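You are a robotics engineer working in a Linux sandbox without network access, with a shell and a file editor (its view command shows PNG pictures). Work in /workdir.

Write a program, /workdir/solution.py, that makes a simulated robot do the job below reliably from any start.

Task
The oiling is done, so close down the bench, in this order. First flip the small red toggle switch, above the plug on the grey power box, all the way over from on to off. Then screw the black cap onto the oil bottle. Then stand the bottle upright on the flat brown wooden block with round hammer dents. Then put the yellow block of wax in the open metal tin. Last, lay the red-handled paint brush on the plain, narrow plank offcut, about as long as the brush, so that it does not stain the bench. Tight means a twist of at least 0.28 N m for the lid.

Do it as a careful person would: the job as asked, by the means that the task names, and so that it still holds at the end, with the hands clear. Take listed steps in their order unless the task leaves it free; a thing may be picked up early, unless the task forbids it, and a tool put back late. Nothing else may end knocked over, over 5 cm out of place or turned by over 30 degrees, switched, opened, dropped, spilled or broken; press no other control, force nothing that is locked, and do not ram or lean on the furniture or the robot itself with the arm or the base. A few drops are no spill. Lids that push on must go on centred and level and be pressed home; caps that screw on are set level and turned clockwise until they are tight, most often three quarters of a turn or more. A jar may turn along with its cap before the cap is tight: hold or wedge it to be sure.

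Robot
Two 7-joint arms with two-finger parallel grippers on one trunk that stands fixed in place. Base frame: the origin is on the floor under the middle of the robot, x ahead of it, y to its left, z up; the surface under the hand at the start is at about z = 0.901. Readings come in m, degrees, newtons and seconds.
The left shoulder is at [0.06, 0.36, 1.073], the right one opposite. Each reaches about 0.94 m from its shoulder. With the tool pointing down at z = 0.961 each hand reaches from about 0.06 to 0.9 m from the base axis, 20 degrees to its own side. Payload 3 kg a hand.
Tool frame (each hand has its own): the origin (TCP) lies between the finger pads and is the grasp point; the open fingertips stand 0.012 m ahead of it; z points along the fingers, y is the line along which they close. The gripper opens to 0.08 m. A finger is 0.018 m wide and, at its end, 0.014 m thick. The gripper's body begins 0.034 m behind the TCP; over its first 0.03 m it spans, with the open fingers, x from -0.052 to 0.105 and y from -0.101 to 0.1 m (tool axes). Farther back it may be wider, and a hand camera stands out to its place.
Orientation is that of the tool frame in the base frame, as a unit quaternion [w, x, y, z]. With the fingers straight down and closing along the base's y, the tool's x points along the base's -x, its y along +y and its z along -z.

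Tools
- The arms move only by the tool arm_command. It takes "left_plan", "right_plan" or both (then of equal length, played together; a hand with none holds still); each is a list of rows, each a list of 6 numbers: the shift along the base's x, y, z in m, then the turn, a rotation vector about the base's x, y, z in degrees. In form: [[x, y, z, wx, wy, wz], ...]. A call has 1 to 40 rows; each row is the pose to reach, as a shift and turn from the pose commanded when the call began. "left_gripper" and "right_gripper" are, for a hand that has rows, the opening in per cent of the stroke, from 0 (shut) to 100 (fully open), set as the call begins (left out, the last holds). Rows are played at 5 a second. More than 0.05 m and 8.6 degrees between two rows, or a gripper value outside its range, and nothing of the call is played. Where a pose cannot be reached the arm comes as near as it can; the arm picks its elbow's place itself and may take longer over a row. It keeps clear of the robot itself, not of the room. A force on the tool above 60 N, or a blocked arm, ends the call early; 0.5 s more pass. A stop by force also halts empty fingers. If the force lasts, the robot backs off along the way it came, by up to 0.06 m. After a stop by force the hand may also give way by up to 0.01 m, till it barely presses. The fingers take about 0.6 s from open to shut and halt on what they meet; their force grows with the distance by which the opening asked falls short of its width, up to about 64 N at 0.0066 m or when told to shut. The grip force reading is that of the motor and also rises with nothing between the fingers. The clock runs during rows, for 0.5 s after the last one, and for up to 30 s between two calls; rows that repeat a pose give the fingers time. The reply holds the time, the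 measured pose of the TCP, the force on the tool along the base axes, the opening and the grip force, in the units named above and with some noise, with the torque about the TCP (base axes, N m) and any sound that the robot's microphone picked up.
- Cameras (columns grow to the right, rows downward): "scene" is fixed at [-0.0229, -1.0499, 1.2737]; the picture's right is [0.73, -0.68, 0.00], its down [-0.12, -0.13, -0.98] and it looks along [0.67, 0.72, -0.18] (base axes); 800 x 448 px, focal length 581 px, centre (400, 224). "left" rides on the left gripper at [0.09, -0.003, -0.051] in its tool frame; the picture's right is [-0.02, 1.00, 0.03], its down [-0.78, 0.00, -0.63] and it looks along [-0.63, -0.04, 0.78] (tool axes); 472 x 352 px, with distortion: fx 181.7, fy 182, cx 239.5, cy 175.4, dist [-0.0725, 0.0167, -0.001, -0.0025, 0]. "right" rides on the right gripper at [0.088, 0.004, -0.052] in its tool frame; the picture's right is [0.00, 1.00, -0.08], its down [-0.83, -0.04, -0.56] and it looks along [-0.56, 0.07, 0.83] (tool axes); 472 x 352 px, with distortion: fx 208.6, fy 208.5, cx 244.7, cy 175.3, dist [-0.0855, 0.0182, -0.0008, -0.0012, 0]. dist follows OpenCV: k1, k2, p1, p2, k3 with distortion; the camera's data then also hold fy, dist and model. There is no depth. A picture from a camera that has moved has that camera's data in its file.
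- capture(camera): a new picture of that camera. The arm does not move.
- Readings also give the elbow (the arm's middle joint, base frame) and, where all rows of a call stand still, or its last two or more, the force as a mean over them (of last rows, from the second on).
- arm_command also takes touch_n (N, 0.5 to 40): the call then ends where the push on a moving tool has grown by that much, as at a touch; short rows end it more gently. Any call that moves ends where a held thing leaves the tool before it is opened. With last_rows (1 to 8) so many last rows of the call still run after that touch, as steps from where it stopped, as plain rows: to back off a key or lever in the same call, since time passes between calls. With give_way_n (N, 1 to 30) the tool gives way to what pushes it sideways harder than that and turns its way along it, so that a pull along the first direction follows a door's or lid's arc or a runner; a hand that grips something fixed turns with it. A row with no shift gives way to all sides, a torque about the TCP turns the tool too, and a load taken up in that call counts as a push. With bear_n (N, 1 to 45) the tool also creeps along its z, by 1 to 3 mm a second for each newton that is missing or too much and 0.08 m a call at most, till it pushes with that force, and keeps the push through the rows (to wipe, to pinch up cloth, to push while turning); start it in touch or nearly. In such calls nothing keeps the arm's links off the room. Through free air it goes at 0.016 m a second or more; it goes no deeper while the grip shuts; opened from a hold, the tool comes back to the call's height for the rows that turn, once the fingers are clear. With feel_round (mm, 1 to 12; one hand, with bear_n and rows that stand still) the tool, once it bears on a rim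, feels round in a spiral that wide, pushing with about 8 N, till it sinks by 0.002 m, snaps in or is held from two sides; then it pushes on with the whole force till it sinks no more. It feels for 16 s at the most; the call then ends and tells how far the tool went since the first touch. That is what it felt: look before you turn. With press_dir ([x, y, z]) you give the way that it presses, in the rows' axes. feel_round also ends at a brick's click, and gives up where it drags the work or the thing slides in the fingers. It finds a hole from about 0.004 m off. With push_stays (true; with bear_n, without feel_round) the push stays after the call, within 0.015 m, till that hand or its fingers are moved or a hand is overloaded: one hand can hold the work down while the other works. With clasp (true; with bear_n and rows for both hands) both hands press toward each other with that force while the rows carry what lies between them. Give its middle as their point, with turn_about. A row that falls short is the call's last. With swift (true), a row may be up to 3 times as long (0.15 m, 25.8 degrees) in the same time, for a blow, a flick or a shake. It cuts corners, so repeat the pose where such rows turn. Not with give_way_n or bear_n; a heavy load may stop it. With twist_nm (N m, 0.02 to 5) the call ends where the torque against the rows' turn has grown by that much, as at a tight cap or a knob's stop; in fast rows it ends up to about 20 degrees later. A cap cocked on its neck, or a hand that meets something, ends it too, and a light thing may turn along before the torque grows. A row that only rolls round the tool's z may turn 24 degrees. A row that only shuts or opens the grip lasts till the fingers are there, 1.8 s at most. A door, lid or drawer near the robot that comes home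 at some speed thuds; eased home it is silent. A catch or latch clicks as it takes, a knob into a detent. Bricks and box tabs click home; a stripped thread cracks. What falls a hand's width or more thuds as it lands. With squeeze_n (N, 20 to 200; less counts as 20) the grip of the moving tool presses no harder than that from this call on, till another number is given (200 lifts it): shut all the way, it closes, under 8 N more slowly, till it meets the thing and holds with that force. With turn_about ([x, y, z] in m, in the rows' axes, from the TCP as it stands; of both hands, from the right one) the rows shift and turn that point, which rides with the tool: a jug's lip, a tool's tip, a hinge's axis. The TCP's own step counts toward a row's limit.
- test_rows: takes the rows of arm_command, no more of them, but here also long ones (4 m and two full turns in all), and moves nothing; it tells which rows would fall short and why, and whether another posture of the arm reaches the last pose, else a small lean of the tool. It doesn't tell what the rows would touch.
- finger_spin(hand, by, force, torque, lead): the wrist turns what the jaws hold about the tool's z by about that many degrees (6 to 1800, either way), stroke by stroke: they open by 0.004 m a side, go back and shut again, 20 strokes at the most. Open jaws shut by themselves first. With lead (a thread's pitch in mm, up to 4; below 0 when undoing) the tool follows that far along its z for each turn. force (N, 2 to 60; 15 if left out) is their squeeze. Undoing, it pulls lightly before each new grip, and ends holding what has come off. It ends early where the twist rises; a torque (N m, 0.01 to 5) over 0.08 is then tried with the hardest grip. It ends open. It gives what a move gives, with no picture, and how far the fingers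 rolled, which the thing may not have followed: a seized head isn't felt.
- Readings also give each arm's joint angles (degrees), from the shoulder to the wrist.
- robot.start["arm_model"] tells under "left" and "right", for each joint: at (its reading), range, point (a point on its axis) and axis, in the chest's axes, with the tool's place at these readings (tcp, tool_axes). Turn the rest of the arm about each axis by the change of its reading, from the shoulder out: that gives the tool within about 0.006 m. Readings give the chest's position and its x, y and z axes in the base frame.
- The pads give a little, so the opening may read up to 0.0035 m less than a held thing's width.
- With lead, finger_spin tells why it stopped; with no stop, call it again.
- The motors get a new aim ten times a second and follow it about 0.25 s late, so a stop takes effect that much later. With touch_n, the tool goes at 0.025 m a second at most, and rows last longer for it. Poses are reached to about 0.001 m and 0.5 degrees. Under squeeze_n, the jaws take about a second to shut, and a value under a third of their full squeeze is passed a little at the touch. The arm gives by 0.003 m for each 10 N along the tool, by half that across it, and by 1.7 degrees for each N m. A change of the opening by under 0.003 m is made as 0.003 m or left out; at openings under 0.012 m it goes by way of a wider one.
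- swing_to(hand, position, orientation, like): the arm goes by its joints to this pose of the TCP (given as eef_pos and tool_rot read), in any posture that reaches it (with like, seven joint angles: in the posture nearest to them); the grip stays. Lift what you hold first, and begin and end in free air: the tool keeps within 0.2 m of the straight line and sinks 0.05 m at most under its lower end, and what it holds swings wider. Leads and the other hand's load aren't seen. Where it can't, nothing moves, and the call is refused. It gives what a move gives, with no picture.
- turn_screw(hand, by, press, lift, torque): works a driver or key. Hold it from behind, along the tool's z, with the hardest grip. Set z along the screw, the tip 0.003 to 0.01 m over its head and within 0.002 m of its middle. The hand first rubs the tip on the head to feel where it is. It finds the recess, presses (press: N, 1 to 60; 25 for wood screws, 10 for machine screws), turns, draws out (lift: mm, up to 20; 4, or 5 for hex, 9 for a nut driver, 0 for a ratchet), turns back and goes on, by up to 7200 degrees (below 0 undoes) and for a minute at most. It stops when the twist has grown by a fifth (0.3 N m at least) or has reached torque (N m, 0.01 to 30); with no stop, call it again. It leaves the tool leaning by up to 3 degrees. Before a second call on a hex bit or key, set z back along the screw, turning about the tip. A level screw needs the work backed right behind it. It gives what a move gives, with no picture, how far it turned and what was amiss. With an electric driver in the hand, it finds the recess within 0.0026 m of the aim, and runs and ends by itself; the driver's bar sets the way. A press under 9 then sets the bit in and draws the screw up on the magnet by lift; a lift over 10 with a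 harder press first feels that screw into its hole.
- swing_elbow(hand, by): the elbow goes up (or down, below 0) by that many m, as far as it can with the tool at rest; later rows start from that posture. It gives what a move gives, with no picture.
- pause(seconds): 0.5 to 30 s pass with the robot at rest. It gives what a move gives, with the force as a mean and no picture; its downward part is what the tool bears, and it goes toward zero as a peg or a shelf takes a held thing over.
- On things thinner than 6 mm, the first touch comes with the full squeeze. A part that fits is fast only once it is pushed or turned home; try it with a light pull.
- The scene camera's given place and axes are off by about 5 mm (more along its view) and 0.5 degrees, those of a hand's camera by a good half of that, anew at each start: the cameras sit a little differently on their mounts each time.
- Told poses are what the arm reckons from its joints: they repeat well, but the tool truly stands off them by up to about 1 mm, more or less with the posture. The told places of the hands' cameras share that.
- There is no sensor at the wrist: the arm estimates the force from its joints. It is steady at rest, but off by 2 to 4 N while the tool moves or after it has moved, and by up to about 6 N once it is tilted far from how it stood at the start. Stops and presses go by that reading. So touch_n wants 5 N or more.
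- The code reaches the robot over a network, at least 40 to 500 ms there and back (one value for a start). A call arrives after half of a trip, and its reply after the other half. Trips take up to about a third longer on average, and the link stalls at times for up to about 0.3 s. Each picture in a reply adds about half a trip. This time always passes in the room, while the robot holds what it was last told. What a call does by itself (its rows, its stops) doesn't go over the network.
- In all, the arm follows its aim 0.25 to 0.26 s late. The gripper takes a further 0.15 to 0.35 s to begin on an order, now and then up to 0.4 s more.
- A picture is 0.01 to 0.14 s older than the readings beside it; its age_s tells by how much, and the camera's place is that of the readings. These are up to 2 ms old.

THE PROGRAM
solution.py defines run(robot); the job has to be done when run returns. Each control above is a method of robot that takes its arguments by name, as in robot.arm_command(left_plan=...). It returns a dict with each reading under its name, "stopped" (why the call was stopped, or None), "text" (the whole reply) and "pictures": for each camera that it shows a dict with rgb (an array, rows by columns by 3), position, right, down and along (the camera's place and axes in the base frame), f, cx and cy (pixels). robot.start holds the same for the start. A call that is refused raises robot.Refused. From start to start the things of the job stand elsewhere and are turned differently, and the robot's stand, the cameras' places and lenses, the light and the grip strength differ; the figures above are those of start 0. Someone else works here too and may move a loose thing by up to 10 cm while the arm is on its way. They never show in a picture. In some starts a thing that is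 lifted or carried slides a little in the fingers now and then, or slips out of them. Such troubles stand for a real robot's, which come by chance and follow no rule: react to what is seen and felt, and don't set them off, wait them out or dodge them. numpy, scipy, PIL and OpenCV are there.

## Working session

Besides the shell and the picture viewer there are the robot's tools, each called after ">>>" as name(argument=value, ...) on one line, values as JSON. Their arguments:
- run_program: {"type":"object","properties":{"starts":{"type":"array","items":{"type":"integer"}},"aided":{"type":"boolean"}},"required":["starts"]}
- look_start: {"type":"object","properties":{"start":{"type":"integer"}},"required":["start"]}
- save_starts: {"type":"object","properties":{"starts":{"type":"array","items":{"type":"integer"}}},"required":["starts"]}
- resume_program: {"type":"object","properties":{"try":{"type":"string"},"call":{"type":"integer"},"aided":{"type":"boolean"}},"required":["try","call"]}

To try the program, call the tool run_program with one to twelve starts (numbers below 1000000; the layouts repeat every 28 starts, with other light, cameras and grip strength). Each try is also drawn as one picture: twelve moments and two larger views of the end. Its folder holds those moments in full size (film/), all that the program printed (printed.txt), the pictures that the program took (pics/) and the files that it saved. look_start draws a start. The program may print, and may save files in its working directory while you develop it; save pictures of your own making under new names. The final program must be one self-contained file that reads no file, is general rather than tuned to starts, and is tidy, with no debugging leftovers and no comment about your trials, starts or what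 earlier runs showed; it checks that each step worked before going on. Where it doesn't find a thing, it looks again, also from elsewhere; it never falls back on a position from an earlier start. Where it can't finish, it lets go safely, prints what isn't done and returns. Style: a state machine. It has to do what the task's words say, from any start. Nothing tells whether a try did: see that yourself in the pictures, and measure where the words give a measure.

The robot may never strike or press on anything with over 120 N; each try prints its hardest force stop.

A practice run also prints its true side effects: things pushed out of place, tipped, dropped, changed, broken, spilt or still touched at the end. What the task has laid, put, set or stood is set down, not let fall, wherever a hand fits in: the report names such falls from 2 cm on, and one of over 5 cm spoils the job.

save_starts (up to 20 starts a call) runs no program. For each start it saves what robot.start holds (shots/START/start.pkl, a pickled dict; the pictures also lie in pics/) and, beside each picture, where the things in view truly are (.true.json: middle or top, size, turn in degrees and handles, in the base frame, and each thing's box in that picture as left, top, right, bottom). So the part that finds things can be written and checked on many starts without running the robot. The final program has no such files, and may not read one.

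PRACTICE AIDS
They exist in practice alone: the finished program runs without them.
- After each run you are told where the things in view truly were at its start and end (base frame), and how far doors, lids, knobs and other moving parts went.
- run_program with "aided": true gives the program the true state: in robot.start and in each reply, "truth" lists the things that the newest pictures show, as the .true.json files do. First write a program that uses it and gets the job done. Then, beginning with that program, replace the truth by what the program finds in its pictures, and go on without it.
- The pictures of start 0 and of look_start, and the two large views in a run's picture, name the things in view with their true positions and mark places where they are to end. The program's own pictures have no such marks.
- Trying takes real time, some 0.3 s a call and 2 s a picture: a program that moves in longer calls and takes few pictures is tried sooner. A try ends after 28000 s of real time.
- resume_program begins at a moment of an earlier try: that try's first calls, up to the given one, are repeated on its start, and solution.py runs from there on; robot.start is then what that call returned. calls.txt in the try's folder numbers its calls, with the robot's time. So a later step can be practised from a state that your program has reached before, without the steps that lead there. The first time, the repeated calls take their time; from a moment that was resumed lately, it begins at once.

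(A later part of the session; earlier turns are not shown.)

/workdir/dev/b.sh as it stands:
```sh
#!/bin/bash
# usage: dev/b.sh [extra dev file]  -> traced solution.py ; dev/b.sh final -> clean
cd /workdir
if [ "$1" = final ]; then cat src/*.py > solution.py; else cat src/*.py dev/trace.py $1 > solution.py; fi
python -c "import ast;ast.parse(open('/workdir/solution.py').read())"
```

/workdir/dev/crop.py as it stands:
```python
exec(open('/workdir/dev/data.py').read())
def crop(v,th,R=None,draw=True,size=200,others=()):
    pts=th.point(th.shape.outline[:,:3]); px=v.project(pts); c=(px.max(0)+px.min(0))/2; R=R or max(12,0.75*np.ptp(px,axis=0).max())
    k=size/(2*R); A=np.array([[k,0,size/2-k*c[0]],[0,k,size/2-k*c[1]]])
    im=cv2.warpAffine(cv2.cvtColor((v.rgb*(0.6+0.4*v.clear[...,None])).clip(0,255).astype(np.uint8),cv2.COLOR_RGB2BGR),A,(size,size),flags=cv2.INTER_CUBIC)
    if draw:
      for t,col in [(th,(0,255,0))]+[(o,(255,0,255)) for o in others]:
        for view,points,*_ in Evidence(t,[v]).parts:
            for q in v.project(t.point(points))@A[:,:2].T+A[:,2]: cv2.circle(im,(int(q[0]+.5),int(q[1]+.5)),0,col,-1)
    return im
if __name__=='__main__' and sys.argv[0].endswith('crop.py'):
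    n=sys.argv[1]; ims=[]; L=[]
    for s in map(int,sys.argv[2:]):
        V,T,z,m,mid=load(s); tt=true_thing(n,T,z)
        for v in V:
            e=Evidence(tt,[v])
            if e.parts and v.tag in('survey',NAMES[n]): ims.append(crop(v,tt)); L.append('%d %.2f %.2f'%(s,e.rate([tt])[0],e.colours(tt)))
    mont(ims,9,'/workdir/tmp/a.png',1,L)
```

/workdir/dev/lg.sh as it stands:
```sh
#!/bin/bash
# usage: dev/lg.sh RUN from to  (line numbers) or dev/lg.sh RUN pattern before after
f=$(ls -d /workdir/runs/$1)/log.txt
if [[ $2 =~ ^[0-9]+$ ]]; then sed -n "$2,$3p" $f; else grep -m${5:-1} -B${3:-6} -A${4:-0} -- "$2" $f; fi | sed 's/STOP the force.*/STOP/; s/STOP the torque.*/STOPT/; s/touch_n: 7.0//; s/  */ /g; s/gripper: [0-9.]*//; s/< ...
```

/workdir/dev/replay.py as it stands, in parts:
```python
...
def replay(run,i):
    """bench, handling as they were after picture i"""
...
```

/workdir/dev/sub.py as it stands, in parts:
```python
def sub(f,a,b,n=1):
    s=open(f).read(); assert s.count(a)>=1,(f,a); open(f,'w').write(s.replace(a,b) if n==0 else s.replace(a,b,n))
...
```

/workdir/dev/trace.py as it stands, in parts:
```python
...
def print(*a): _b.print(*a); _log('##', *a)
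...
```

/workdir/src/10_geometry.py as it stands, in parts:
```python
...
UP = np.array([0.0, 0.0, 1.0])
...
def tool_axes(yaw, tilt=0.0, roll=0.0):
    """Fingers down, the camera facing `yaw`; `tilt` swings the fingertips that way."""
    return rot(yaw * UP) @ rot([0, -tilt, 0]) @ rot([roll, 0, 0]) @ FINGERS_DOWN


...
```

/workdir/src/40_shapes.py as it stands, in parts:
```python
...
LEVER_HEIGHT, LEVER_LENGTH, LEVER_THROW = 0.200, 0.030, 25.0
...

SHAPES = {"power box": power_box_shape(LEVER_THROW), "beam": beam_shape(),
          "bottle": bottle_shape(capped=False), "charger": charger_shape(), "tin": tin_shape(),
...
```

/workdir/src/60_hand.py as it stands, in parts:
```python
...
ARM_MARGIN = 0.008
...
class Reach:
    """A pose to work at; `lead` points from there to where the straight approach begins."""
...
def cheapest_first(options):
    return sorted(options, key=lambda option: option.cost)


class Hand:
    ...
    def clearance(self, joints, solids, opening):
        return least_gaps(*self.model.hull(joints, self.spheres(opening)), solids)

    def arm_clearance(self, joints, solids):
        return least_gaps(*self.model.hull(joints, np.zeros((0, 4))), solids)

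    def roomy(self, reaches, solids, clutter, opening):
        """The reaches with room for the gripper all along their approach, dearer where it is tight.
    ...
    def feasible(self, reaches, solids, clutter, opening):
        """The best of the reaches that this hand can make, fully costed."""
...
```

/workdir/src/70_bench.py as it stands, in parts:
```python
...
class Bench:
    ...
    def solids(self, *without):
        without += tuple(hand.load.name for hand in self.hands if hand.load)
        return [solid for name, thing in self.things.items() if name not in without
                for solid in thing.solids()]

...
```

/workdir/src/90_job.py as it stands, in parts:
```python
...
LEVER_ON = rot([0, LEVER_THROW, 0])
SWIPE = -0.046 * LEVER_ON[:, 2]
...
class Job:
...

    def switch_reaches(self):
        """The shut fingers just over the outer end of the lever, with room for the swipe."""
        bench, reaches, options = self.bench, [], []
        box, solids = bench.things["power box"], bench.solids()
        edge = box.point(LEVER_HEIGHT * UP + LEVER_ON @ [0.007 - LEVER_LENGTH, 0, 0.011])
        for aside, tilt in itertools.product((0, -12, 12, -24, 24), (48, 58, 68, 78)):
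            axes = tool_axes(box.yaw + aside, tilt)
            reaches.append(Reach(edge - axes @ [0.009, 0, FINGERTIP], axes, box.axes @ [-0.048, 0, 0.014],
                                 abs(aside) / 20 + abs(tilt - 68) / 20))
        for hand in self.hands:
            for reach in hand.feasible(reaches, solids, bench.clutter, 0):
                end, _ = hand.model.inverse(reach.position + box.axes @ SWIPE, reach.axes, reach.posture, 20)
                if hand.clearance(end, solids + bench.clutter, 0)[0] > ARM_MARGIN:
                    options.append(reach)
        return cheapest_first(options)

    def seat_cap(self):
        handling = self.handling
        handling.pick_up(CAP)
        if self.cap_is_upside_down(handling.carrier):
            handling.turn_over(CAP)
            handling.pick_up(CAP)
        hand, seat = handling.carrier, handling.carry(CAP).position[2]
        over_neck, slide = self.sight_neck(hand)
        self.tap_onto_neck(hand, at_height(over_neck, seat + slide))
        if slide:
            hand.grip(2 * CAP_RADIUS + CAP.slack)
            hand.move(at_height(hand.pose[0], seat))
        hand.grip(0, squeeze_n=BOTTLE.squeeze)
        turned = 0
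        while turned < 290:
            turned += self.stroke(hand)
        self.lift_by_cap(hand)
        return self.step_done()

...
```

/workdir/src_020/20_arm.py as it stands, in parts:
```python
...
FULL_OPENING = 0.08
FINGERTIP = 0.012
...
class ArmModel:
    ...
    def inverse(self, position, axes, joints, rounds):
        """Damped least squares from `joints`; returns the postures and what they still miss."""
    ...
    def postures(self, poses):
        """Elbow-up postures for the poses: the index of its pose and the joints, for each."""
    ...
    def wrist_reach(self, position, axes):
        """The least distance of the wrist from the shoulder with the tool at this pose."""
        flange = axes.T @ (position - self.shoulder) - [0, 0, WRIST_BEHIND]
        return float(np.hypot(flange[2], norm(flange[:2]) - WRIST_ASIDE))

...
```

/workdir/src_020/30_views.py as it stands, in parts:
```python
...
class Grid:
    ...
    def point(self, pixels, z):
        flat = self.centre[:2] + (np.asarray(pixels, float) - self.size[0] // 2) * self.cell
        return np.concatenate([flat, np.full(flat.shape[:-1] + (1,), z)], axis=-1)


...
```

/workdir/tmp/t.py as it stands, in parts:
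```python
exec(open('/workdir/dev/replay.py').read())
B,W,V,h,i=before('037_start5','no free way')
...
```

```bash
cd /workdir && cat > tmp/s116.py <<'EOF'
exec(open('/workdir/dev/replay.py').read())
B,W,V=replay('038_start116',11)
h=B.hands[0]; m=h.model
box=B.things['power box']; solids=B.solids()
edge = box.point(LEVER_HEIGHT * UP + LEVER_ON @ [0.007 - LEVER_LENGTH, 0, 0.011])
for aside,tilt,side in itertools.product((12,-12,-24,24,-36,36),(58,68,78),(-1,1)):
    if aside*side>0: continue
    axes=tool_axes(box.yaw+aside,tilt)
    r=Reach(edge - axes @ [0.009, side*0.047, FINGERTIP], axes, box.axes @ [-0.048, 0, 0.014],0)
    ro=h.roomy([r],solids,B.clutter,0.08)
    idx,P=m.postures([r.hover])
    s='%3d %2d %2d roomy %d wr %.3f %.3f %.3f'%(aside,tilt,side,len(ro),m.wrist_reach(*r.hover),m.wrist_reach(r.position,axes),m.wrist_reach(r.position+box.axes@SWIPE,axes))
    for p in P:
        w,ms=m.inverse(r.position,axes,p,20); e,ms2=m.inverse(r.position+box.axes@SWIPE,axes,p,20)
        s+=' | %s miss %.4f %.4f gaps %.3f %.3f %.3f'%(np.round(w[0]).astype(int),ms[0],ms2[0],h.arm_clearance(p,solids)[0],h.arm_clearance(w,solids)[0],h.clearance(e,solids+B.clutter,0.08)[0])
    print(s)
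EOF
python tmp/s116.py; sed -n 136,172p src/40_shapes.py; grep -h "switch_off" runs/020_start1*/log.txt | grep "feel\|shift" | cut -c1-120 | head -30
```

```text
 12 58 -1 roomy 1 wr 0.671 0.715 0.691 | [ 27  71 -57  36  41  31  14] miss 0.0001 0.0000 gaps 0.112 -0.002 0.027 | [ 11  61  -7  38 -24  28  35] miss 0.0000 0.0000 gaps 0.135 0.029 0.027
 12 68 -1 roomy 1 wr 0.658 0.704 0.682 | [ 34  76 -68  45  57  18   8] miss 0.0000 0.0000 gaps 0.107 0.015 0.030 | [ 15  58 -19  48 -32  12  52] miss 0.0001 0.0000 gaps 0.119 0.046 0.030
 12 78 -1 roomy 1 wr 0.653 0.700 0.679 | [ 24  63 -44  51 -33   0  73] miss 0.0000 0.0000 gaps 0.096 0.026 0.032
-12 58  1 roomy 1 wr 0.678 0.723 0.699 | [15 64 -7 34 13 24 -8] miss 0.0035 0.0000 gaps 0.121 0.014 0.027 | [10 64  6 34 -4 24 -2] miss 0.0034 0.0000 gaps 0.118 0.012 0.027
-12 68  1 roomy 1 wr 0.668 0.713 0.692 | [ 23  67 -25  36  48  13 -26] miss 0.0001 0.0000 gaps 0.114 0.012 0.030 | [  6  64  14  41 -18   8   5] miss 0.0000 0.0000 gaps 0.113 0.013 0.030
-12 78  1 roomy 1 wr 0.667 0.713 0.695 | [ 21  71 -14  31  55   2 -42] miss 0.0000 0.0002 gaps 0.036 -0.012 -0.010 | [  6  68  12  38 -27  -4  15] miss 0.0000 0.0000 gaps 0.077 -0.011 0.021
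-24 58  1 roomy 1 wr 0.671 0.716 0.692 | [ 16  63 -12  34  41  30 -36] miss 0.0001 0.0000 gaps 0.133 0.021 0.027 | [  2  63  25  38  -4  26 -22] miss 0.0000 0.0000 gaps 0.123 0.018 0.027
-24 68  1 roomy 1 wr 0.660 0.705 0.683 | [ 16  59  -5  44  57  16 -57] miss 0.0002 0.0000 gaps 0.128 0.045 0.029 | [ -6  63  39  49 -15   9 -21] miss 0.0001 0.0000 gaps 0.116 0.031 0.029
-24 78  1 roomy 1 wr 0.655 0.702 0.681 | [ 12  60   8  42  77   9 -87] miss 0.0000 0.0000 gaps 0.110 0.031 0.032 | [-11  73  54  48 -40   0 -13] miss 0.0000 0.0001 gaps 0.095 0.008 0.031
 24 58 -1 roomy 1 wr 0.673 0.717 0.692 | [ 30  77 -76  33  45  40  31] miss 0.0001 0.0000 gaps 0.104 -0.014 0.027 | [ 15  62 -13  35 -30  38  52] miss 0.0001 0.0000 gaps 0.139 0.027 0.027
 24 68 -1 roomy 1 wr 0.658 0.704 0.681 | [ 20  57 -24  48 -42  25  69] miss 0.0001 0.0000 gaps 0.137 0.060 0.029
 24 78 -1 roomy 1 wr 0.650 0.696 0.674 | [ 27  59 -40  52 -53  17  90] miss 0.0001 0.0000 gaps 0.131 0.058 0.032
-36 58  1 roomy 1 wr 0.671 0.716 0.691 | [ 11  61  -4  34  47  38 -53] miss 0.0001 0.0000 gaps 0.138 0.026 0.027 | [ -3  64  36  38   2  33 -41] miss 0.0000 0.0000 gaps 0.126 0.023 0.027
-36 68  1 roomy 1 wr 0.658 0.703 0.680 | [ 10  56   3  46  63  28 -73] miss 0.0001 0.0000 gaps 0.144 0.058 0.029 | [-14  66  55  51  -9  18 -44] miss 0.0000 0.0000 gaps 0.120 0.040 0.029
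-36 78  1 roomy 1 wr 0.650 0.696 0.674 | [  6  55  11  49  81  23 -96] miss 0.0000 0.0000 gaps 0.142 0.065 0.031 | [-21  81  79  53 -38  11 -39] miss 0.0001 0.0000 gaps 0.102 0.020 0.031
 36 58 -1 roomy 1 wr 0.683 0.727 0.702 | [ 34  74 -71  37  26  46  48] miss 0.0080 0.0000 gaps 0.083 0.017 0.027 | [ 22  65 -31  31 -19  48  60] miss 0.0104 0.0000 gaps 0.131 0.020 0.027
 36 68 -1 roomy 1 wr 0.669 0.713 0.690 | [ 22  61 -23  39 -45  42  76] miss 0.0000 0.0000 gaps 0.141 0.038 0.029
 36 78 -1 roomy 1 wr 0.659 0.704 0.682 | [ 27  60 -32  47 -56  36  91] miss 0.0001 0.0000 gaps 0.131 0.057 0.031
                 [(0.4, 0, top, (0.4, 0.07)), (0.26, 0, 0.195, (0.07, 0.03)),
                  (0.45, 0.13, 0.072, (0.3, 0.07))], 360)


def lever_axis(angle, shares):
    return LEVER_HEIGHT * UP - np.outer(shares, LEVER_LENGTH * rot([0, angle, 0])[:, 0])


def power_box_shape(angle):
    """The box on its post, x pointing into its face, with the lever `angle` above level."""
    front = [-1.0, 0, 0]
    face = [(0, -0.052, 0.09), (0, -0.052, 0.248), (0, 0.052, 0.248), (0, 0.052, 0.09)]
    socket = [(-0.009, -0.042, 0.09), (-0.009, -0.042, 0.155),
              (-0.009, 0.042, 0.155), (-0.009, 0.042, 0.09)]
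    lever = box_outline(np.array([LEVER_LENGTH, 0.011, 0.008]))
    lever[:, :3] -= [LEVER_LENGTH / 2, 0, 0.004]
    lever[:, :12] = (lever[:, :12].reshape(-1, 3) @ rot([0, angle, 0]).T).reshape(-1, 12)
    lever[:, 2] += LEVER_HEIGHT
    red = lever_axis(angle, (0.4, 0.6, 0.8))
    beside = lattice([0], (-0.035, 0.035), (0.18, 0.2, 0.225))
    return Shape(np.vstack([polyline(face, front), polyline(socket, front), lever]),
                 [("red", red), ("not red", beside), ("grey", beside)], red[1, 2],
                 [(0.025, 0, 0.25, (0.025, 0.054)), (0.07, 0, 0.272, (0.025, 0.072)),
                  (0.022, -0.075, 0.23, (0.012, 0.025)), (-0.02, 0, 0.14, (0.02, 0.022)),
                  (-0.005, 0, 0.158, (0.006, 0.044))], 360, upright=True)


SHAPES = {"power box": power_box_shape(LEVER_THROW), "beam": beam_shape(),
          "bottle": bottle_shape(capped=False), "charger": charger_shape(), "tin": tin_shape(),
          "block": box_shape(BLOCK_SIZE, "wood", scales=(0.94, 1.0, 1.06), least=0.3),
          "offcut": box_shape(OFFCUT_SIZE, "wood", scales=(0.94, 1.0, 1.06), least=0.3),
          "wax": box_shape(WAX_SIZE, "yellow", tumbled=(box_shape(WAX_SIZE[[0, 2, 1]], "yellow"),)),
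          "cap": cap_shape(0), "brush": brush_shape()}
SWITCHED_OFF = power_box_shape(-LEVER_THROW)
CAPPED_BOTTLE = bottle_shape(capped=True)


25 t40 r feel<switch_off n10 p823.7,-566.2,1123.9 o0.0 F-1,2,2 Mz-0.14 q touch_n: 7.0  
26 t46 r move<shift<switch_off n24 p810.2,-551.1,1082.6 o0.0 F1,1,1 Mz-0.18 q touch_n: 40  HEARD click
23 t42 r feel<switch_off n10 p780.2,-631.0,1131.7 o0.0 F-2,-1,2 Mz-0.19 q touch_n: 7.0  
24 t47 r move<shift<switch_off n24 p765.6,-617.6,1091.6 o0.0 F-0,1,5 Mz-0.23 q touch_n: 40  HEARD click
24 t47 r feel<switch_off n10 p769.8,-674.9,1128.0 o0.0 F-0,1,2 Mz-0.08 q touch_n: 7.0  
25 t53 r move<shift<switch_off n24 p754.9,-662.0,1092.7 o0.0 F-1,2,10 Mz-0.10 q touch_n: 40  HEARD click
24 t36 r feel<switch_off n10 p736.7,-658.6,1137.2 o0.0 F-1,-6,5 Mz0.28 q touch_n: 7.0  
25 t42 r move<shift<switch_off n24 p723.1,-644.9,1096.3 o0.0 F3,-5,5 Mz0.04 q touch_n: 40  HEARD click
24 t39 r feel<switch_off n10 p785.3,-596.6,1141.6 o0.0 F-0,-1,3 Mz0.21 q touch_n: 7.0  
25 t44 r move<shift<switch_off n24 p771.0,-582.8,1100.4 o0.0 F-2,-0,5 Mz0.39 q touch_n: 40  HEARD click
24 t36 l feel<switch_off n10 p939.5,236.2,1141.0 o0.0 F-1,0,-2 Mz-0.10 q touch_n: 7.0  
25 t41 l move<shift<switch_off n24 p920.1,234.1,1100.0 o0.0 F-3,-0,2 Mz-0.04 q touch_n: 40  HEARD click
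24 t38 r feel<switch_off n9 p809.2,-650.8,1133.8 o0.0 F-1,3,2 Mz-0.01 q touch_n: 7.0  
25 t44 r move<shift<switch_off n24 p793.7,-638.6,1096.0 o0.0 F-0,0,10 Mz0.12 q touch_n: 40  HEARD click
23 t34 r feel<switch_off n10 p795.3,-634.1,1134.5 o0.0 F2,2,1 Mz-0.12 q touch_n: 7.0  
24 t40 r move<shift<switch_off n24 p783.2,-618.9,1092.9 o0.0 F2,-0,1 Mz0.00 q touch_n: 40  HEARD click
24 t42 r feel<switch_off n10 p820.7,-609.4,1132.9 o0.0 F-1,0,1 Mz0.19 q touch_n: 7.0  
25 t48 r move<shift<switch_off n24 p806.1,-597.4,1092.1 o0.0 F0,-1,1 Mz0.34 q touch_n: 40  HEARD click
22 t30 r feel<switch_off n9 p977.3,-168.1,1143.8 o0.0 F-0,3,-1 Mz-0.56 q touch_n: 7.0  
23 t35 r move<shift<switch_off n24 p958.3,-167.7,1101.3 o0.0 F-1,4,-0 Mz-0.36 q touch_n: 40  HEARD click
23 t35 r feel<switch_off n9 p799.5,-629.2,1132.1 o0.0 F0,0,-0 Mz0.09 q touch_n: 7.0  
24 t40 r move<shift<switch_off n24 p786.4,-614.5,1090.4 o0.0 F0,1,-1 Mz0.11 q touch_n: 40  HEARD click
24 t37 r feel<switch_off n9 p783.3,-579.8,1139.9 o0.0 F-2,3,0 Mz-0.16 q touch_n: 7.0  
25 t42 r move<shift<switch_off n24 p769.4,-566.4,1098.1 o0.0 F-3,3,4 Mz-0.11 q touch_n: 40  HEARD click
```

```bash
cd /workdir && cat dev/sub.py && cat > tmp/e.py <<'EOF'
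exec(open('/workdir/dev/sub.py').read())
p='/workdir/src/90_job.py'
s=open(p).read()
a=s.index('    def switch_reaches(self):'); b=s.index('    def seat_cap(self):')
s=s[:a]+'''    def switch_reaches(self):
        """A fingertip just over the outer end of the lever, with room for the swipe.

        The shut fingers are the broader tool, but one finger of the open hand reaches further."""
        bench, options = self.bench, []
        box, solids = bench.things["power box"], bench.solids()
        edge = box.point(LEVER_HEIGHT * UP + LEVER_ON @ [0.007 - LEVER_LENGTH, 0, 0.011])
        fingers = ((0, 0, 0), (FULL_OPENING, FULL_OPENING / 2 + 0.007, 0.5))
        for hand, (opening, offset, cost) in itertools.product(self.hands, fingers):
            reaches = []
            for aside, tilt in itertools.product(range(-36, 37, 12), (48, 58, 68, 78)):
                axes, tip = tool_axes(box.yaw + aside, tilt), [0.009, -np.copysign(offset, aside), FINGERTIP]
                reaches.append(Reach(edge - axes @ tip, axes, box.axes @ [-0.048, 0, 0.014],
                                     cost + abs(aside) / 20 + abs(tilt - 68) / 20))
            for reach in hand.feasible(reaches, solids, bench.clutter, opening):
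                end, _ = hand.model.inverse(reach.position + box.axes @ SWIPE, reach.axes, reach.posture, 20)
                if hand.clearance(end, solids + bench.clutter, opening)[0] > ARM_MARGIN:
                    options.append(reach)
        return cheapest_first(options)

'''+s[b:]
open(p,'w').write(s)
EOF
python tmp/e.py; dev/b.sh; ls shots | wc -l; ls shots | sort -n | tr '\n' ' '; cat dev/layouts.py; dev/lg.sh 038_start122 "twist n" 0 45
```

```text
def sub(f,a,b,n=1):
    s=open(f).read(); assert s.count(a)>=1,(f,a); open(f,'w').write(s.replace(a,b) if n==0 else s.replace(a,b,n))
def between(f,a,b,new):
    s=open(f).read(); i=s.index(a); j=s.index(b,i+1) if b else len(s); open(f,'w').write(s[:i]+new+s[j:])
40
0 1 2 3 4 5 6 7 8 9 10 11 12 13 14 15 16 17 18 19 20 21 22 23 24 25 26 27 28 29 30 31 32 33 34 35 36 37 38 39 exec(open('/workdir/dev/data.py').read())
import json
class FakeRobot:
    def __init__(s,st): s.start=st
def layout(s):
    st=pickle.load(open(f'/workdir/shots/{s}/start.pkl','rb')); T={}
    for f in glob.glob(f'/workdir/shots/{s}/pics/*.true.json'):
        j=json.load(open(f)); j=j['things'] if isinstance(j,dict) else j
        for t in j: T[t['name']]=t
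    z=T['linseed oil bottle']['foot_top_z'][0]
    return st,{n:true_thing(n,T,z) for n in SHAPES if NAMES[n] in T and 'power switch' in T},z
if sys.argv[0].endswith('layouts.py'):
  for s in range(40):
    st,th,z=layout(s); miss=[n for n in SHAPES if n not in th]
    if miss: print(s,miss)
## twist n4 max 0.97 end 0.45
 twists [0.3, 0.59, 0.97, 0.45]
77 t129 l grip<tighten_cap n1 p660.0,-210.0,1036.3 o79.5 F-2,-0,-2 Mz0.26 q  
78 t130 l move<tighten_cap n3 p627.6,-159.2,1046.8 o79.5 F-1,0,2 Mz0.23 q 
79 t136 l go<park<put_back n26 p367.2,798.9,1338.7 o79.5 F1,-2,1 Mz0.13 q-16,1,-40,77,1,102,-56  
80 t137 r go<put_back<deliver n1 p661.8,-212.3,1125.5 o30.3 F0,-2,-3 Mz-0.03 q0,11,15,97,-3,72,-139 
81 t141 r feel<put_back<deliver n32 p661.0,-212.5,1072.4 o30.3 F0,-1,-3 Mz-0.07 q STOP
82 t143 r grip<let_go<put_back n1 p661.0,-212.6,1072.4 o37.2 F0,-1,-1 Mz-0.08 q  
83 t144 r move<shift<let_go n4 p660.9,-212.7,1120.6 o37.2 F0,-1,-5 Mz0.07 q 
84 t146 r go n3 p661.3,-211.7,1141.9 o54.3 F1,-0,-2 Mz0.01 q-2,23,15,76,7,97,-138  
85 snap#19 r seize<pick_up<deliver<stand_bottle
 locate bottle False [ 661.7 -212.3 900.6] yaw-0 s0.37 
86 t147 r go<inspect<home_in n2 p680.3,-142.4,1170.7 o54.3 F2,-1,-0 Mz0.00 q4,33,17,57,6,104,-129  
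87 snap#20 r seize<pick_up<deliver<stand_bottle
 locate bottle False [ 661.7 -212.3 900.6] yaw-0 s0.37 
88 t149 r go<inspect<home_in n5 p616.5,-290.4,1171.9 o54.3 F1,-0,-1 Mz0.19 q-9,11,14,88,9,98,-146  
89 snap#21 r seize<pick_up<deliver<stand_bottle
 locate bottle False [ 661.7 -212.3 900.6] yaw-0 s0.37 
90 t151 r go<inspect<home_in n3 p687.8,-258.8,1192.7 o54.3 F0,-1,-1 Mz0.21 q-4,31,15,56,5,109,-139  
91 snap#22 r seize<pick_up<deliver<stand_bottle
 locate bottle False [ 661.7 -212.3 900.6] yaw-0 s0.37 
92 t152 r go<inspect<home_in n3 p632.6,-218.4,1271.4 o54.3 F2,-1,-2 Mz0.04 q-2,23,17,56,7,116,-134  
93 snap#23 r seize<pick_up<deliver<stand_bottle
 locate bottle False [ 661.7 -212.3 900.6] yaw-0 s0.37 
94 t154 r go<inspect<home_in n2 p624.2,-171.3,1271.9 o54.3 F1,-2,-1 Mz-0.09 q1,24,18,56,8,115,-129  
95 snap#24 r seize<pick_up<deliver<stand_bottle
 locate bottle False [ 661.7 -212.3 900.6] yaw-0 s0.37 
## STAND_BOTTLE: the bottle is not where it was
96 t159 r go<park<clear_hands n19 p367.1,-797.6,1338.0 o80.1 F0,-1,-1 Mz-0.08 q-39,1,-16,78,0,102,-55  
97 snap#25 l survey<survey
98 snap#26 r survey<survey
## SURVEY: not found: bottle
129 t198 l go<park<clear_hands n17 p366.9,799.5,1337.8 o79.5 F-1,1,2 Mz0.21 q-6,1,-50,78,1,101,-56  
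130 t202 r go<park<clear_hands n15 p367.1,-797.8,1337.3 o80.1 F1,-1,-0 Mz-0.15 q-45,1,-10,78,0,101,-55  
131 snap#47 l survey<survey
132 snap#48 r survey<survey
## SURVEY: not found: bottle
163 t241 l go<park<clear_hands n17 p366.0,798.8,1338.4 o79.5 F-2,-1,1 Mz0.21 q9,2,-66,78,2,101,-56  
164 t244 l swing<park<clear_hands n0 p366.7,798.9,1338.3 o79.5 F0,-1,1 Mz0.17 q-12,2,-44,77,1,102,-56 
165 t248 r go<park<clear_hands n15 p367.3,-797.7,1338.6 o80.1 F-0,-0,-3 Mz0.11 q-52,1,-3,78,0,102,-55  
166 snap#69 l survey<survey
167 snap#70 r survey<survey
## SURVEY: not found: bottle
198 t286 l go<park<clear_hands n17 p366.1,797.9,1338.6 o79.5 F1,-1,1 Mz0.30 q-0,1,-56,78,2,102,-56  
199 t290 r go<park<clear_hands n15 p367.1,-797.7,1337.2 o80.1 F-0,-1,-1 Mz0.08 q-60,1,5,78,0,102,-55  
200 snap#91 l survey<survey
```

View /workdir/runs/038_start122/film.png

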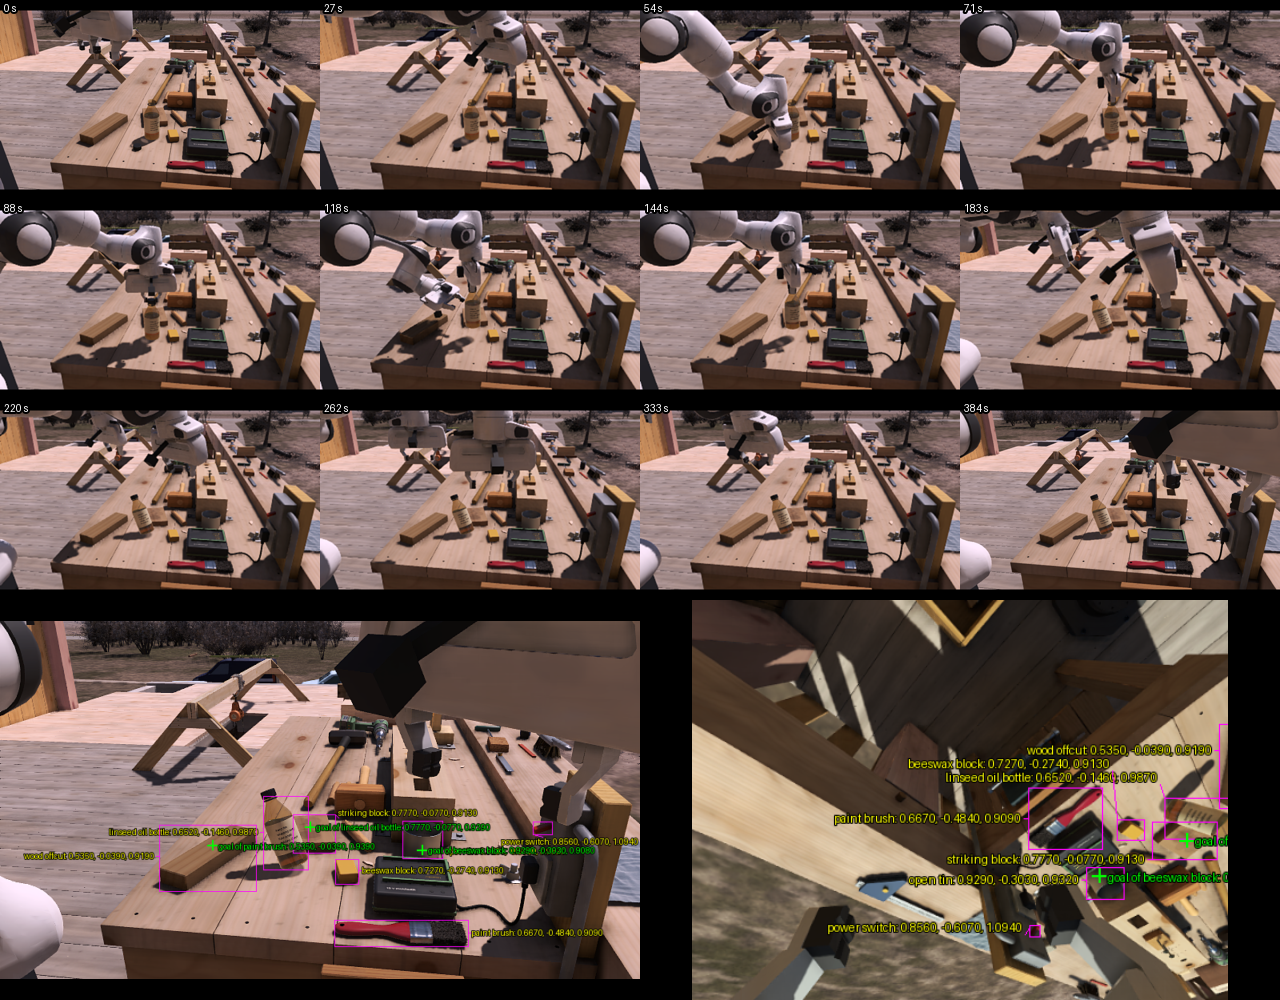

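```bash
cd /workdir && dev/lg.sh 038_start122 "twist n" 42 0; python dev/rundata.py 038_start122:16,18,19,20,21,22; grep -n "^8[0-6]\|^ *8[0-6]" runs/038_start122/calls.txt | cut -c1-250
```

```text
39 snap#17 r sight_neck<seat_cap
 locate bottle True [ 661.2 -212.9 900.3] yaw0 s0.37 
 refine sight_neck [ 660.8 -211.1 1097. ] yaw155 s0.23
40 t65 r tap_onto_neck<seat_cap n2 p660.9,-213.7,1089.1 o30.6 F-1,-1,-2 Mz-0.01 q 
41 t66 r feel<tap_onto_neck<seat_cap n7 p661.1,-213.6,1084.6 o30.6 F-0,-1,-1 Mz0.03 q STOP
42 t68 r tap_onto_neck<seat_cap n2 p660.3,-214.8,1088.8 o30.6 F-1,-0,-2 Mz-0.01 q 
43 t69 r feel<tap_onto_neck<seat_cap n7 p659.2,-214.0,1084.4 o30.6 F-1,-2,-1 Mz0.06 q STOP
44 t70 r tap_onto_neck<seat_cap n2 p660.9,-215.6,1089.2 o30.6 F-1,-1,-1 Mz0.06 q 
45 t71 r feel<tap_onto_neck<seat_cap n8 p660.9,-215.1,1084.5 o30.6 F0,-2,-0 Mz0.14 q STOP
46 t72 r tap_onto_neck<seat_cap n2 p659.8,-213.1,1088.5 o30.6 F-0,-1,-1 Mz0.08 q 
47 t74 r feel<tap_onto_neck<seat_cap n7 p660.6,-212.6,1083.8 o30.6 F-0,-1,-1 Mz0.09 q STOP
48 t75 r tap_onto_neck<seat_cap n2 p659.6,-214.2,1089.6 o30.6 F1,-0,-1 Mz0.05 q 
49 t76 r feel<tap_onto_neck<seat_cap n8 p659.6,-214.2,1084.4 o30.6 F-0,-1,-0 Mz0.05 q STOP
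50 t78 r tap_onto_neck<seat_cap n2 p661.7,-213.5,1088.5 o30.6 F-0,-1,-1 Mz0.06 q 
51 t79 r feel<tap_onto_neck<seat_cap n7 p662.5,-213.9,1084.4 o30.6 F-0,-0,-0 Mz-0.01 q STOP
52 t80 r tap_onto_neck<seat_cap n2 p661.4,-212.5,1088.7 o30.6 F-1,-0,-1 Mz-0.03 q 
53 t82 r feel<tap_onto_neck<seat_cap n7 p661.3,-212.0,1075.1 o30.6 F-0,-0,-1 Mz-0.05 q STOP
54 t84 r grip<seat_cap n1 p661.3,-212.0,1075.1 o30.6 F-0,-0,-1 Mz-0.05 q squeeze_n: 200,  
55 t88 r stroke<seat_cap n16 p661.6,-212.9,1073.7 o30.6 F1,-0,-1 Mz0.05 q 
56 t89 r grip<regrip<stroke n1 p661.6,-212.9,1073.6 o43.5 F0,-1,-1 Mz0.05 q  
57 t90 r turn<regrip<stroke n5 p661.5,-212.2,1074.0 o43.5 F1,-1,-1 Mz-0.05 q 
58 t92 r grip<regrip<stroke n1 p661.5,-212.3,1073.8 o30.3 F1,-1,-1 Mz-0.03 q squeeze_n: 200,  
59 t96 r stroke<seat_cap n16 p661.2,-213.1,1072.7 o30.3 F2,-1,-2 Mz-0.01 q 
60 t97 r grip<regrip<stroke n1 p661.3,-213.3,1073.8 o44.4 F1,-1,-1 Mz-0.02 q  
61 t99 r turn<regrip<stroke n5 p661.6,-212.8,1073.3 o44.4 F1,-1,-1 Mz-0.15 q 
62 t101 r grip<regrip<stroke n1 p661.5,-212.7,1073.2 o30.3 F1,-1,-1 Mz-0.10 q squeeze_n: 200,  
63 t105 r stroke<seat_cap n16 p661.3,-213.1,1072.4 o30.3 F1,-1,-1 Mz-0.02 q 
64 t106 r grip<regrip<stroke n1 p661.2,-213.1,1072.5 o44.4 F1,-1,-1 Mz-0.07 q  
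65 t108 r turn<regrip<stroke n5 p661.5,-212.5,1072.1 o44.4 F-1,-2,-1 Mz0.15 q 
66 t109 r grip<regrip<stroke n1 p661.4,-212.4,1072.1 o30.3 F-1,-2,-1 Mz0.15 q squeeze_n: 200,  
67 t111 r move<shift<lift_by_cap n4 p661.1,-212.9,1127.1 o30.3 F0,-1,-3 Mz0.06 q 
68 snap#18 r lift_by_cap<seat_cap
 refine lift_by_cap [ 658.1 -213.4 900.3] yaw0 s0.08
 refine lift_by_cap [ 664.3 -216. 955.3] yaw0 s0.29
69 t118 l go<travel<bring_second_hand n26 p628.4,-157.3,1047.3 o80.1 F-2,1,-0 Mz0.23 q73,32,-36,99,131,29,-123  
70 t119 l go<travel<bring_second_hand n0 p627.9,-156.6,1047.7 o80.1 F-1,1,0 Mz0.27 q65,29,-26,98,130,26,-127 by: 0.3 
71 t122 l move<tighten_cap n5 p658.6,-211.3,1036.9 o80.1 F-3,1,0 Mz0.26 q 
72 t123 l grip<tighten_cap n1 p660.0,-209.8,1036.4 o61.5 F2,0,2 Mz0.28 q squeeze_n: 200,  
73 t124 r turn<twist_home<tighten_cap n30 p660.9,-213.3,1127.3 o30.3 F0,-2,-4 Mz0.14 q twist_nm: 0.28 STOPT
74 t125 r turn<twist_home<tighten_cap n1 p660.9,-213.3,1127.2 o30.3 F1,-2,-4 Mz0.44 q 
75 t126 r turn<twist_home<tighten_cap n1 p660.9,-213.1,1127.1 o30.3 F1,-2,-4 Mz0.84 q 
76 t127 r turn<twist_home<tighten_cap n1 p660.7,-213.4,1127.2 o30.3 F0,-2,-4 Mz0.32 q 
## twist n4 max 0.97 end 0.45
80:80 136.9 s arm_command
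81:81 141.3 s arm_command
82:82 142.6 s arm_command
83:83 144.1 s arm_command
84:84 145.8 s arm_command
85:85 146.0 s capture
86:86 147.2 s arm_command
```

View /workdir/tmp/a.png

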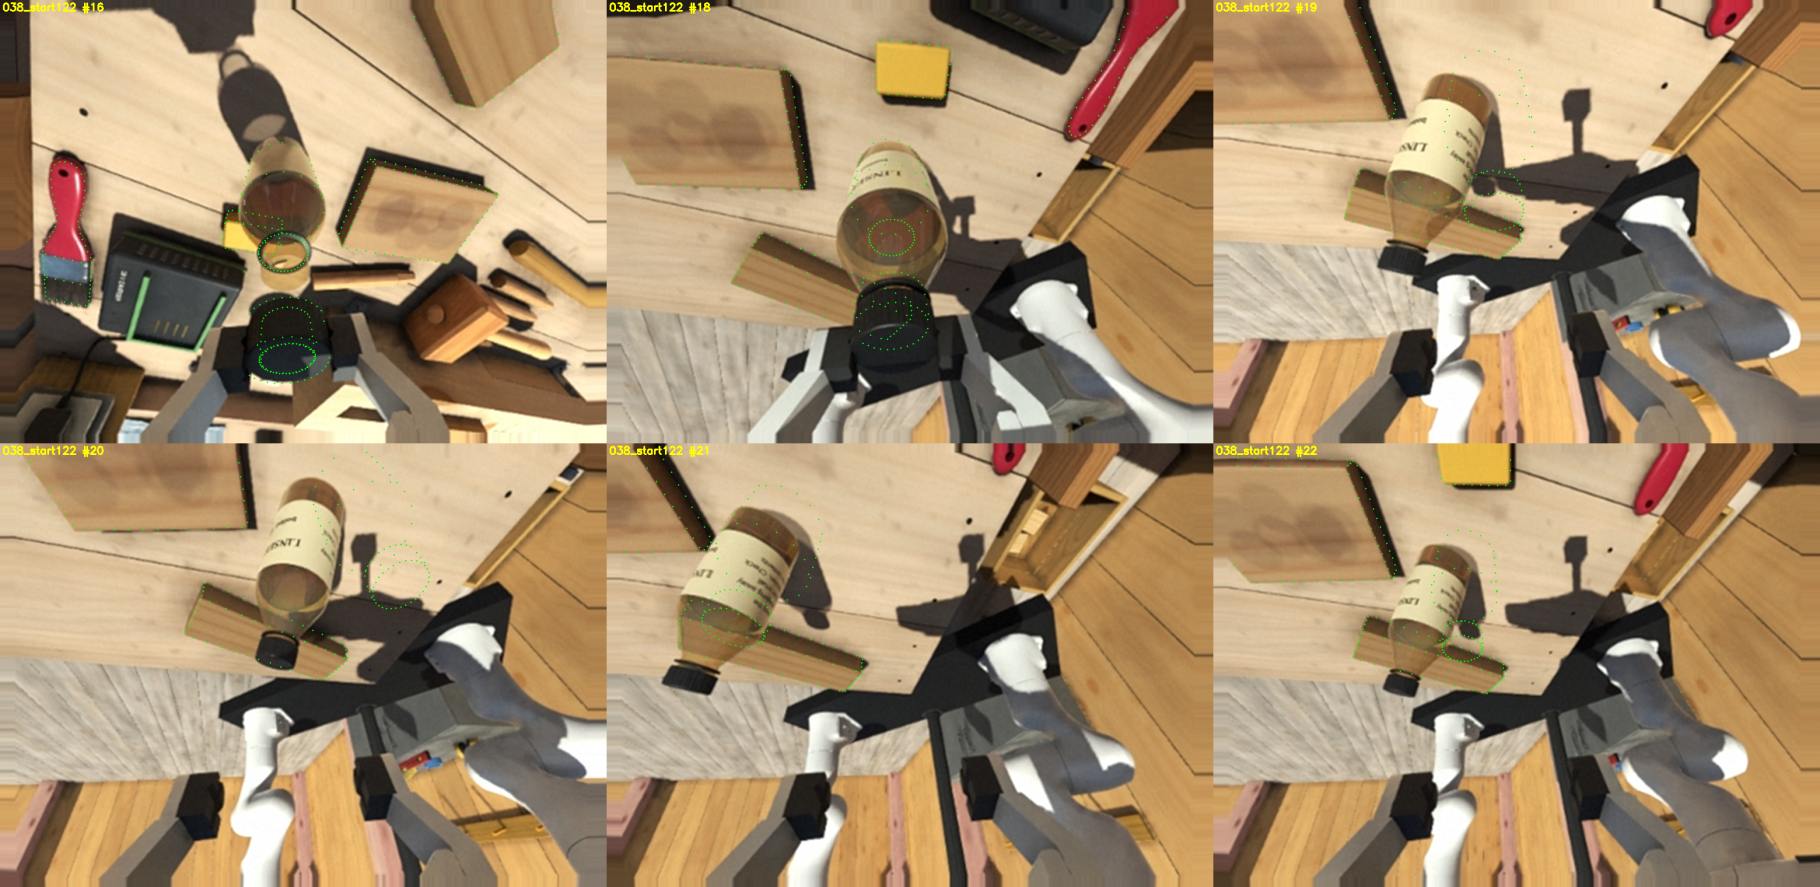

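```bash
cd /workdir && cat > solution.py <<'EOF'
import numpy as np, cv2
def run(robot):
    n=[0]
    def show(tag):
        r=robot.capture(camera='scene'); n[0]+=1
        cv2.imwrite('x%02d.png'%n[0], cv2.cvtColor(np.asarray(r['pictures']['scene']['rgb']),cv2.COLOR_RGB2BGR))
        for t in r['truth']:
            if t['name'] in('linseed oil bottle','lid'): print(tag, {k:v for k,v in t.items() if k in('name','centre','tilt','yaw','foot_top_z')})
    def cmd(tag,rows,**k):
        r=robot.arm_command(right_plan=rows,**k); print(tag,r['t'],r['right_eef_pos'],r['right_opening'],r['right_ft_force'],r['stopped'],r.get('heard')); show(tag)
    show('start')
    cmd('open',[[0]*6],right_gripper=100*0.0373/0.08)
    cmd('up',[[0,0,0.0125*i,0,0,0] for i in range(1,5)])
    cmd('up2',[[0,0,0.007*i,0,0,0] for i in range(1,4)],right_gripper=100*0.054/0.08)
    for i in range(3): robot.pause(seconds=0.5); show('p')
EOF
```

```text
(no output)
```

>>> resume_program(try="038_start122", call=81, aided=true)

```text
start 122: the program ran to its end; ended at 151 s after 13 calls; force stops 0; side effects: oil bottle tipped; oil bottle was dropped, not set down; picture: runs/039_start122/film.png
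truly, at the start (base frame, m): power switch middle [0.856, -0.607, 1.107], turned to 24.9 degrees (shut -25.0, open 25.0); linseed oil bottle middle [0.662, -0.212, 0.985], turned 117.0 degrees; striking block middle [0.777, -0.077, 0.913], turned -32.0 degrees; beeswax block middle [0.727, -0.274, 0.913], turned 58.0 degrees; open tin middle [0.929, -0.303, 0.932], turned -104.0 degrees; paint brush middle [0.667, -0.484, 0.909], turned -44.0 degrees; wood offcut middle [0.535, -0.039, 0.919], turned 24.0 degrees; lid middle [0.563, -0.249, 0.909], turned -26.0 degrees
truly, at the end (base frame, m): power switch middle [0.856, -0.607, 1.094], turned to -25.0 degrees (shut -25.0, open 25.0); linseed oil bottle middle [0.596, -0.141, 0.933], turned -6.0 degrees; striking block middle [0.778, -0.076, 0.913], turned -32.0 degrees; beeswax block middle [0.727, -0.274, 0.913], turned 58.0 degrees; open tin middle [0.929, -0.303, 0.932], turned -104.0 degrees; paint brush middle [0.667, -0.484, 0.909], turned -44.0 degrees; wood offcut middle [0.535, -0.038, 0.919], turned 24.0 degrees; lid middle [0.605, -0.062, 0.933], turned 174.0 degrees; wood chip middle [0.799, -0.266, 0.903], turned 107.0 degrees; oak peg middle [0.863, -0.156, 0.912], turned -109.0 degrees; battery charger middle [0.779, -0.412, 0.928], turned -46.0 degrees; battery charger cord middle [0.839, -0.557, 0.921]; wooden mallet middle [1.07, 0.043, 0.937], turned 44.0 degrees; battery charger plug middle [0.856, -0.606, 1.016], turned -136.0 degrees
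truly, parts that move: power switch turns from -25 (shut) to 25 (open) degrees: 24.9 at the start, -25 to 24.9 on the way, -25 at the end; vice jaw slides from -70 (shut) to 49 (open) mm: -0 at the start, -0 to -0 on the way, -0 at the end; vice handle turns from 0 (shut) to 360 (open) degrees: -0 at the start, -0 to -0 on the way, -0 at the end; square lock nut turns from 0 (shut) to 180 (open) degrees: 180 at the start, 180 to 180 on the way, 180 at the end; bolt drawer slides from 0 (shut) to 330 (open) mm: 0 at the start, 0 to 0 on the way, 0 at the end
start {'name': 'linseed oil bottle', 'centre': [0.665, -0.214, 0.985], 'yaw': 107.0, 'tilt': 0, 'foot_top_z': [0.901, 1.069]}
start {'name': 'lid', 'centre': [0.666, -0.214, 1.064], 'yaw': -131.0, 'tilt': 0, 'foot_top_z': [1.056, 1.073]}
open 142.8 [0.6609, -0.2125, 1.0724] 0.0372 [0.0, -1.0, -1.1] None None
open {'name': 'linseed oil bottle', 'centre': [0.666, -0.213, 0.985], 'yaw': 108.0, 'tilt': 1, 'foot_top_z': [0.9, 1.07]}
open {'name': 'lid', 'centre': [0.667, -0.212, 1.065], 'yaw': -130.0, 'tilt': 1, 'foot_top_z': [1.056, 1.073]}
up 144.6 [0.6608, -0.2128, 1.1218] 0.0372 [0.5, -0.6, -4.3] None None
up {'name': 'linseed oil bottle', 'centre': [0.667, -0.211, 1.034], 'yaw': 109.0, 'tilt': 1, 'foot_top_z': [0.949, 1.119]}
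up {'name': 'lid', 'centre': [0.667, -0.212, 1.113], 'yaw': -129.0, 'tilt': 1, 'foot_top_z': [1.105, 1.122]}
up2 146.2 [0.6608, -0.2129, 1.1433] 0.0543 [1.0, -0.7, -2.1] None None
up2 {'name': 'linseed oil bottle', 'centre': [0.704, -0.107, 0.959], 'yaw': 152.0, 'tilt': 86, 'foot_top_z': [0.908, 1.01]}
up2 {'name': 'lid', 'centre': [0.735, -0.034, 0.964], 'yaw': 170.0, 'tilt': 86, 'foot_top_z': [0.944, 0.985]}
p {'name': 'linseed oil bottle', 'centre': [0.596, -0.141, 0.933], 'yaw': -6.0, 'tilt': 90, 'foot_top_z': [0.898, 0.968]}
p {'name': 'lid', 'centre': [0.605, -0.062, 0.933], 'yaw': 174.0, 'tilt': 90, 'foot_top_z': [0.912, 0.954]}
p {'name': 'linseed oil bottle', 'centre': [0.596, -0.141, 0.933], 'yaw': -6.0, 'tilt': 90, 'foot_top_z': [0.898, 0.968]}
p {'name': 'lid', 'centre': [0.605, -0.062, 0.933], 'yaw': 174.0, 'tilt': 90, 'foot_top_z': [0.912, 0.954]}
p {'name': 'linseed oil bottle', 'centre': [0.596, -0.141, 0.933], 'yaw': -6.0, 'tilt': 90, 'foot_top_z': [0.898, 0.968]}
p {'name': 'lid', 'centre': [0.605, -0.062, 0.933], 'yaw': 174.0, 'tilt': 90, 'foot_top_z': [0.912, 0.954]}
```

```bash
cd /workdir && grep -n "CAP_RADIUS" src/40_shapes.py | head -3; cat > solution.py <<'EOF'
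import numpy as np, cv2
def run(robot):
    n=[0]
    def show(tag):
        r=robot.capture(camera='right'); n[0]+=1
        cv2.imwrite('x%02d.png'%n[0], cv2.cvtColor(np.asarray(r['pictures']['right']['rgb']),cv2.COLOR_RGB2BGR))
        for t in r['truth']:
            if t['name'] in('lid',): print('   ', n[0], [v for k,v in t.items() if k in('centre','tilt','yaw','foot_top_z','size')])
    def cmd(tag,rows,**k):
        r=robot.arm_command(right_plan=rows,**k); print(tag,r['right_eef_pos'],r['right_opening'],r['right_gripper_force'],r['right_ft_force'],r['stopped'],r.get('heard')); show(tag)
    show('start')
    for o in (0.0373,0.0405,0.044,0.05):
        cmd('open',[[0]*6],right_gripper=100*o/0.08)
        cmd('up',[[0,0,0.002*i,0,0,0] for i in range(1,4)])
        cmd('down',[[0,0,-0.002*i,0,0,0] for i in range(1,4)])
EOF
```

```text
8:CAP_RADIUS, CAP_HEIGHT = 0.016, 0.016
80:    outline = [circle(CAP_RADIUS - 0.0005, top), circle(CAP_RADIUS, foot, on_wall=True),
81:               flanks(CAP_RADIUS, foot, top, 3)]
```

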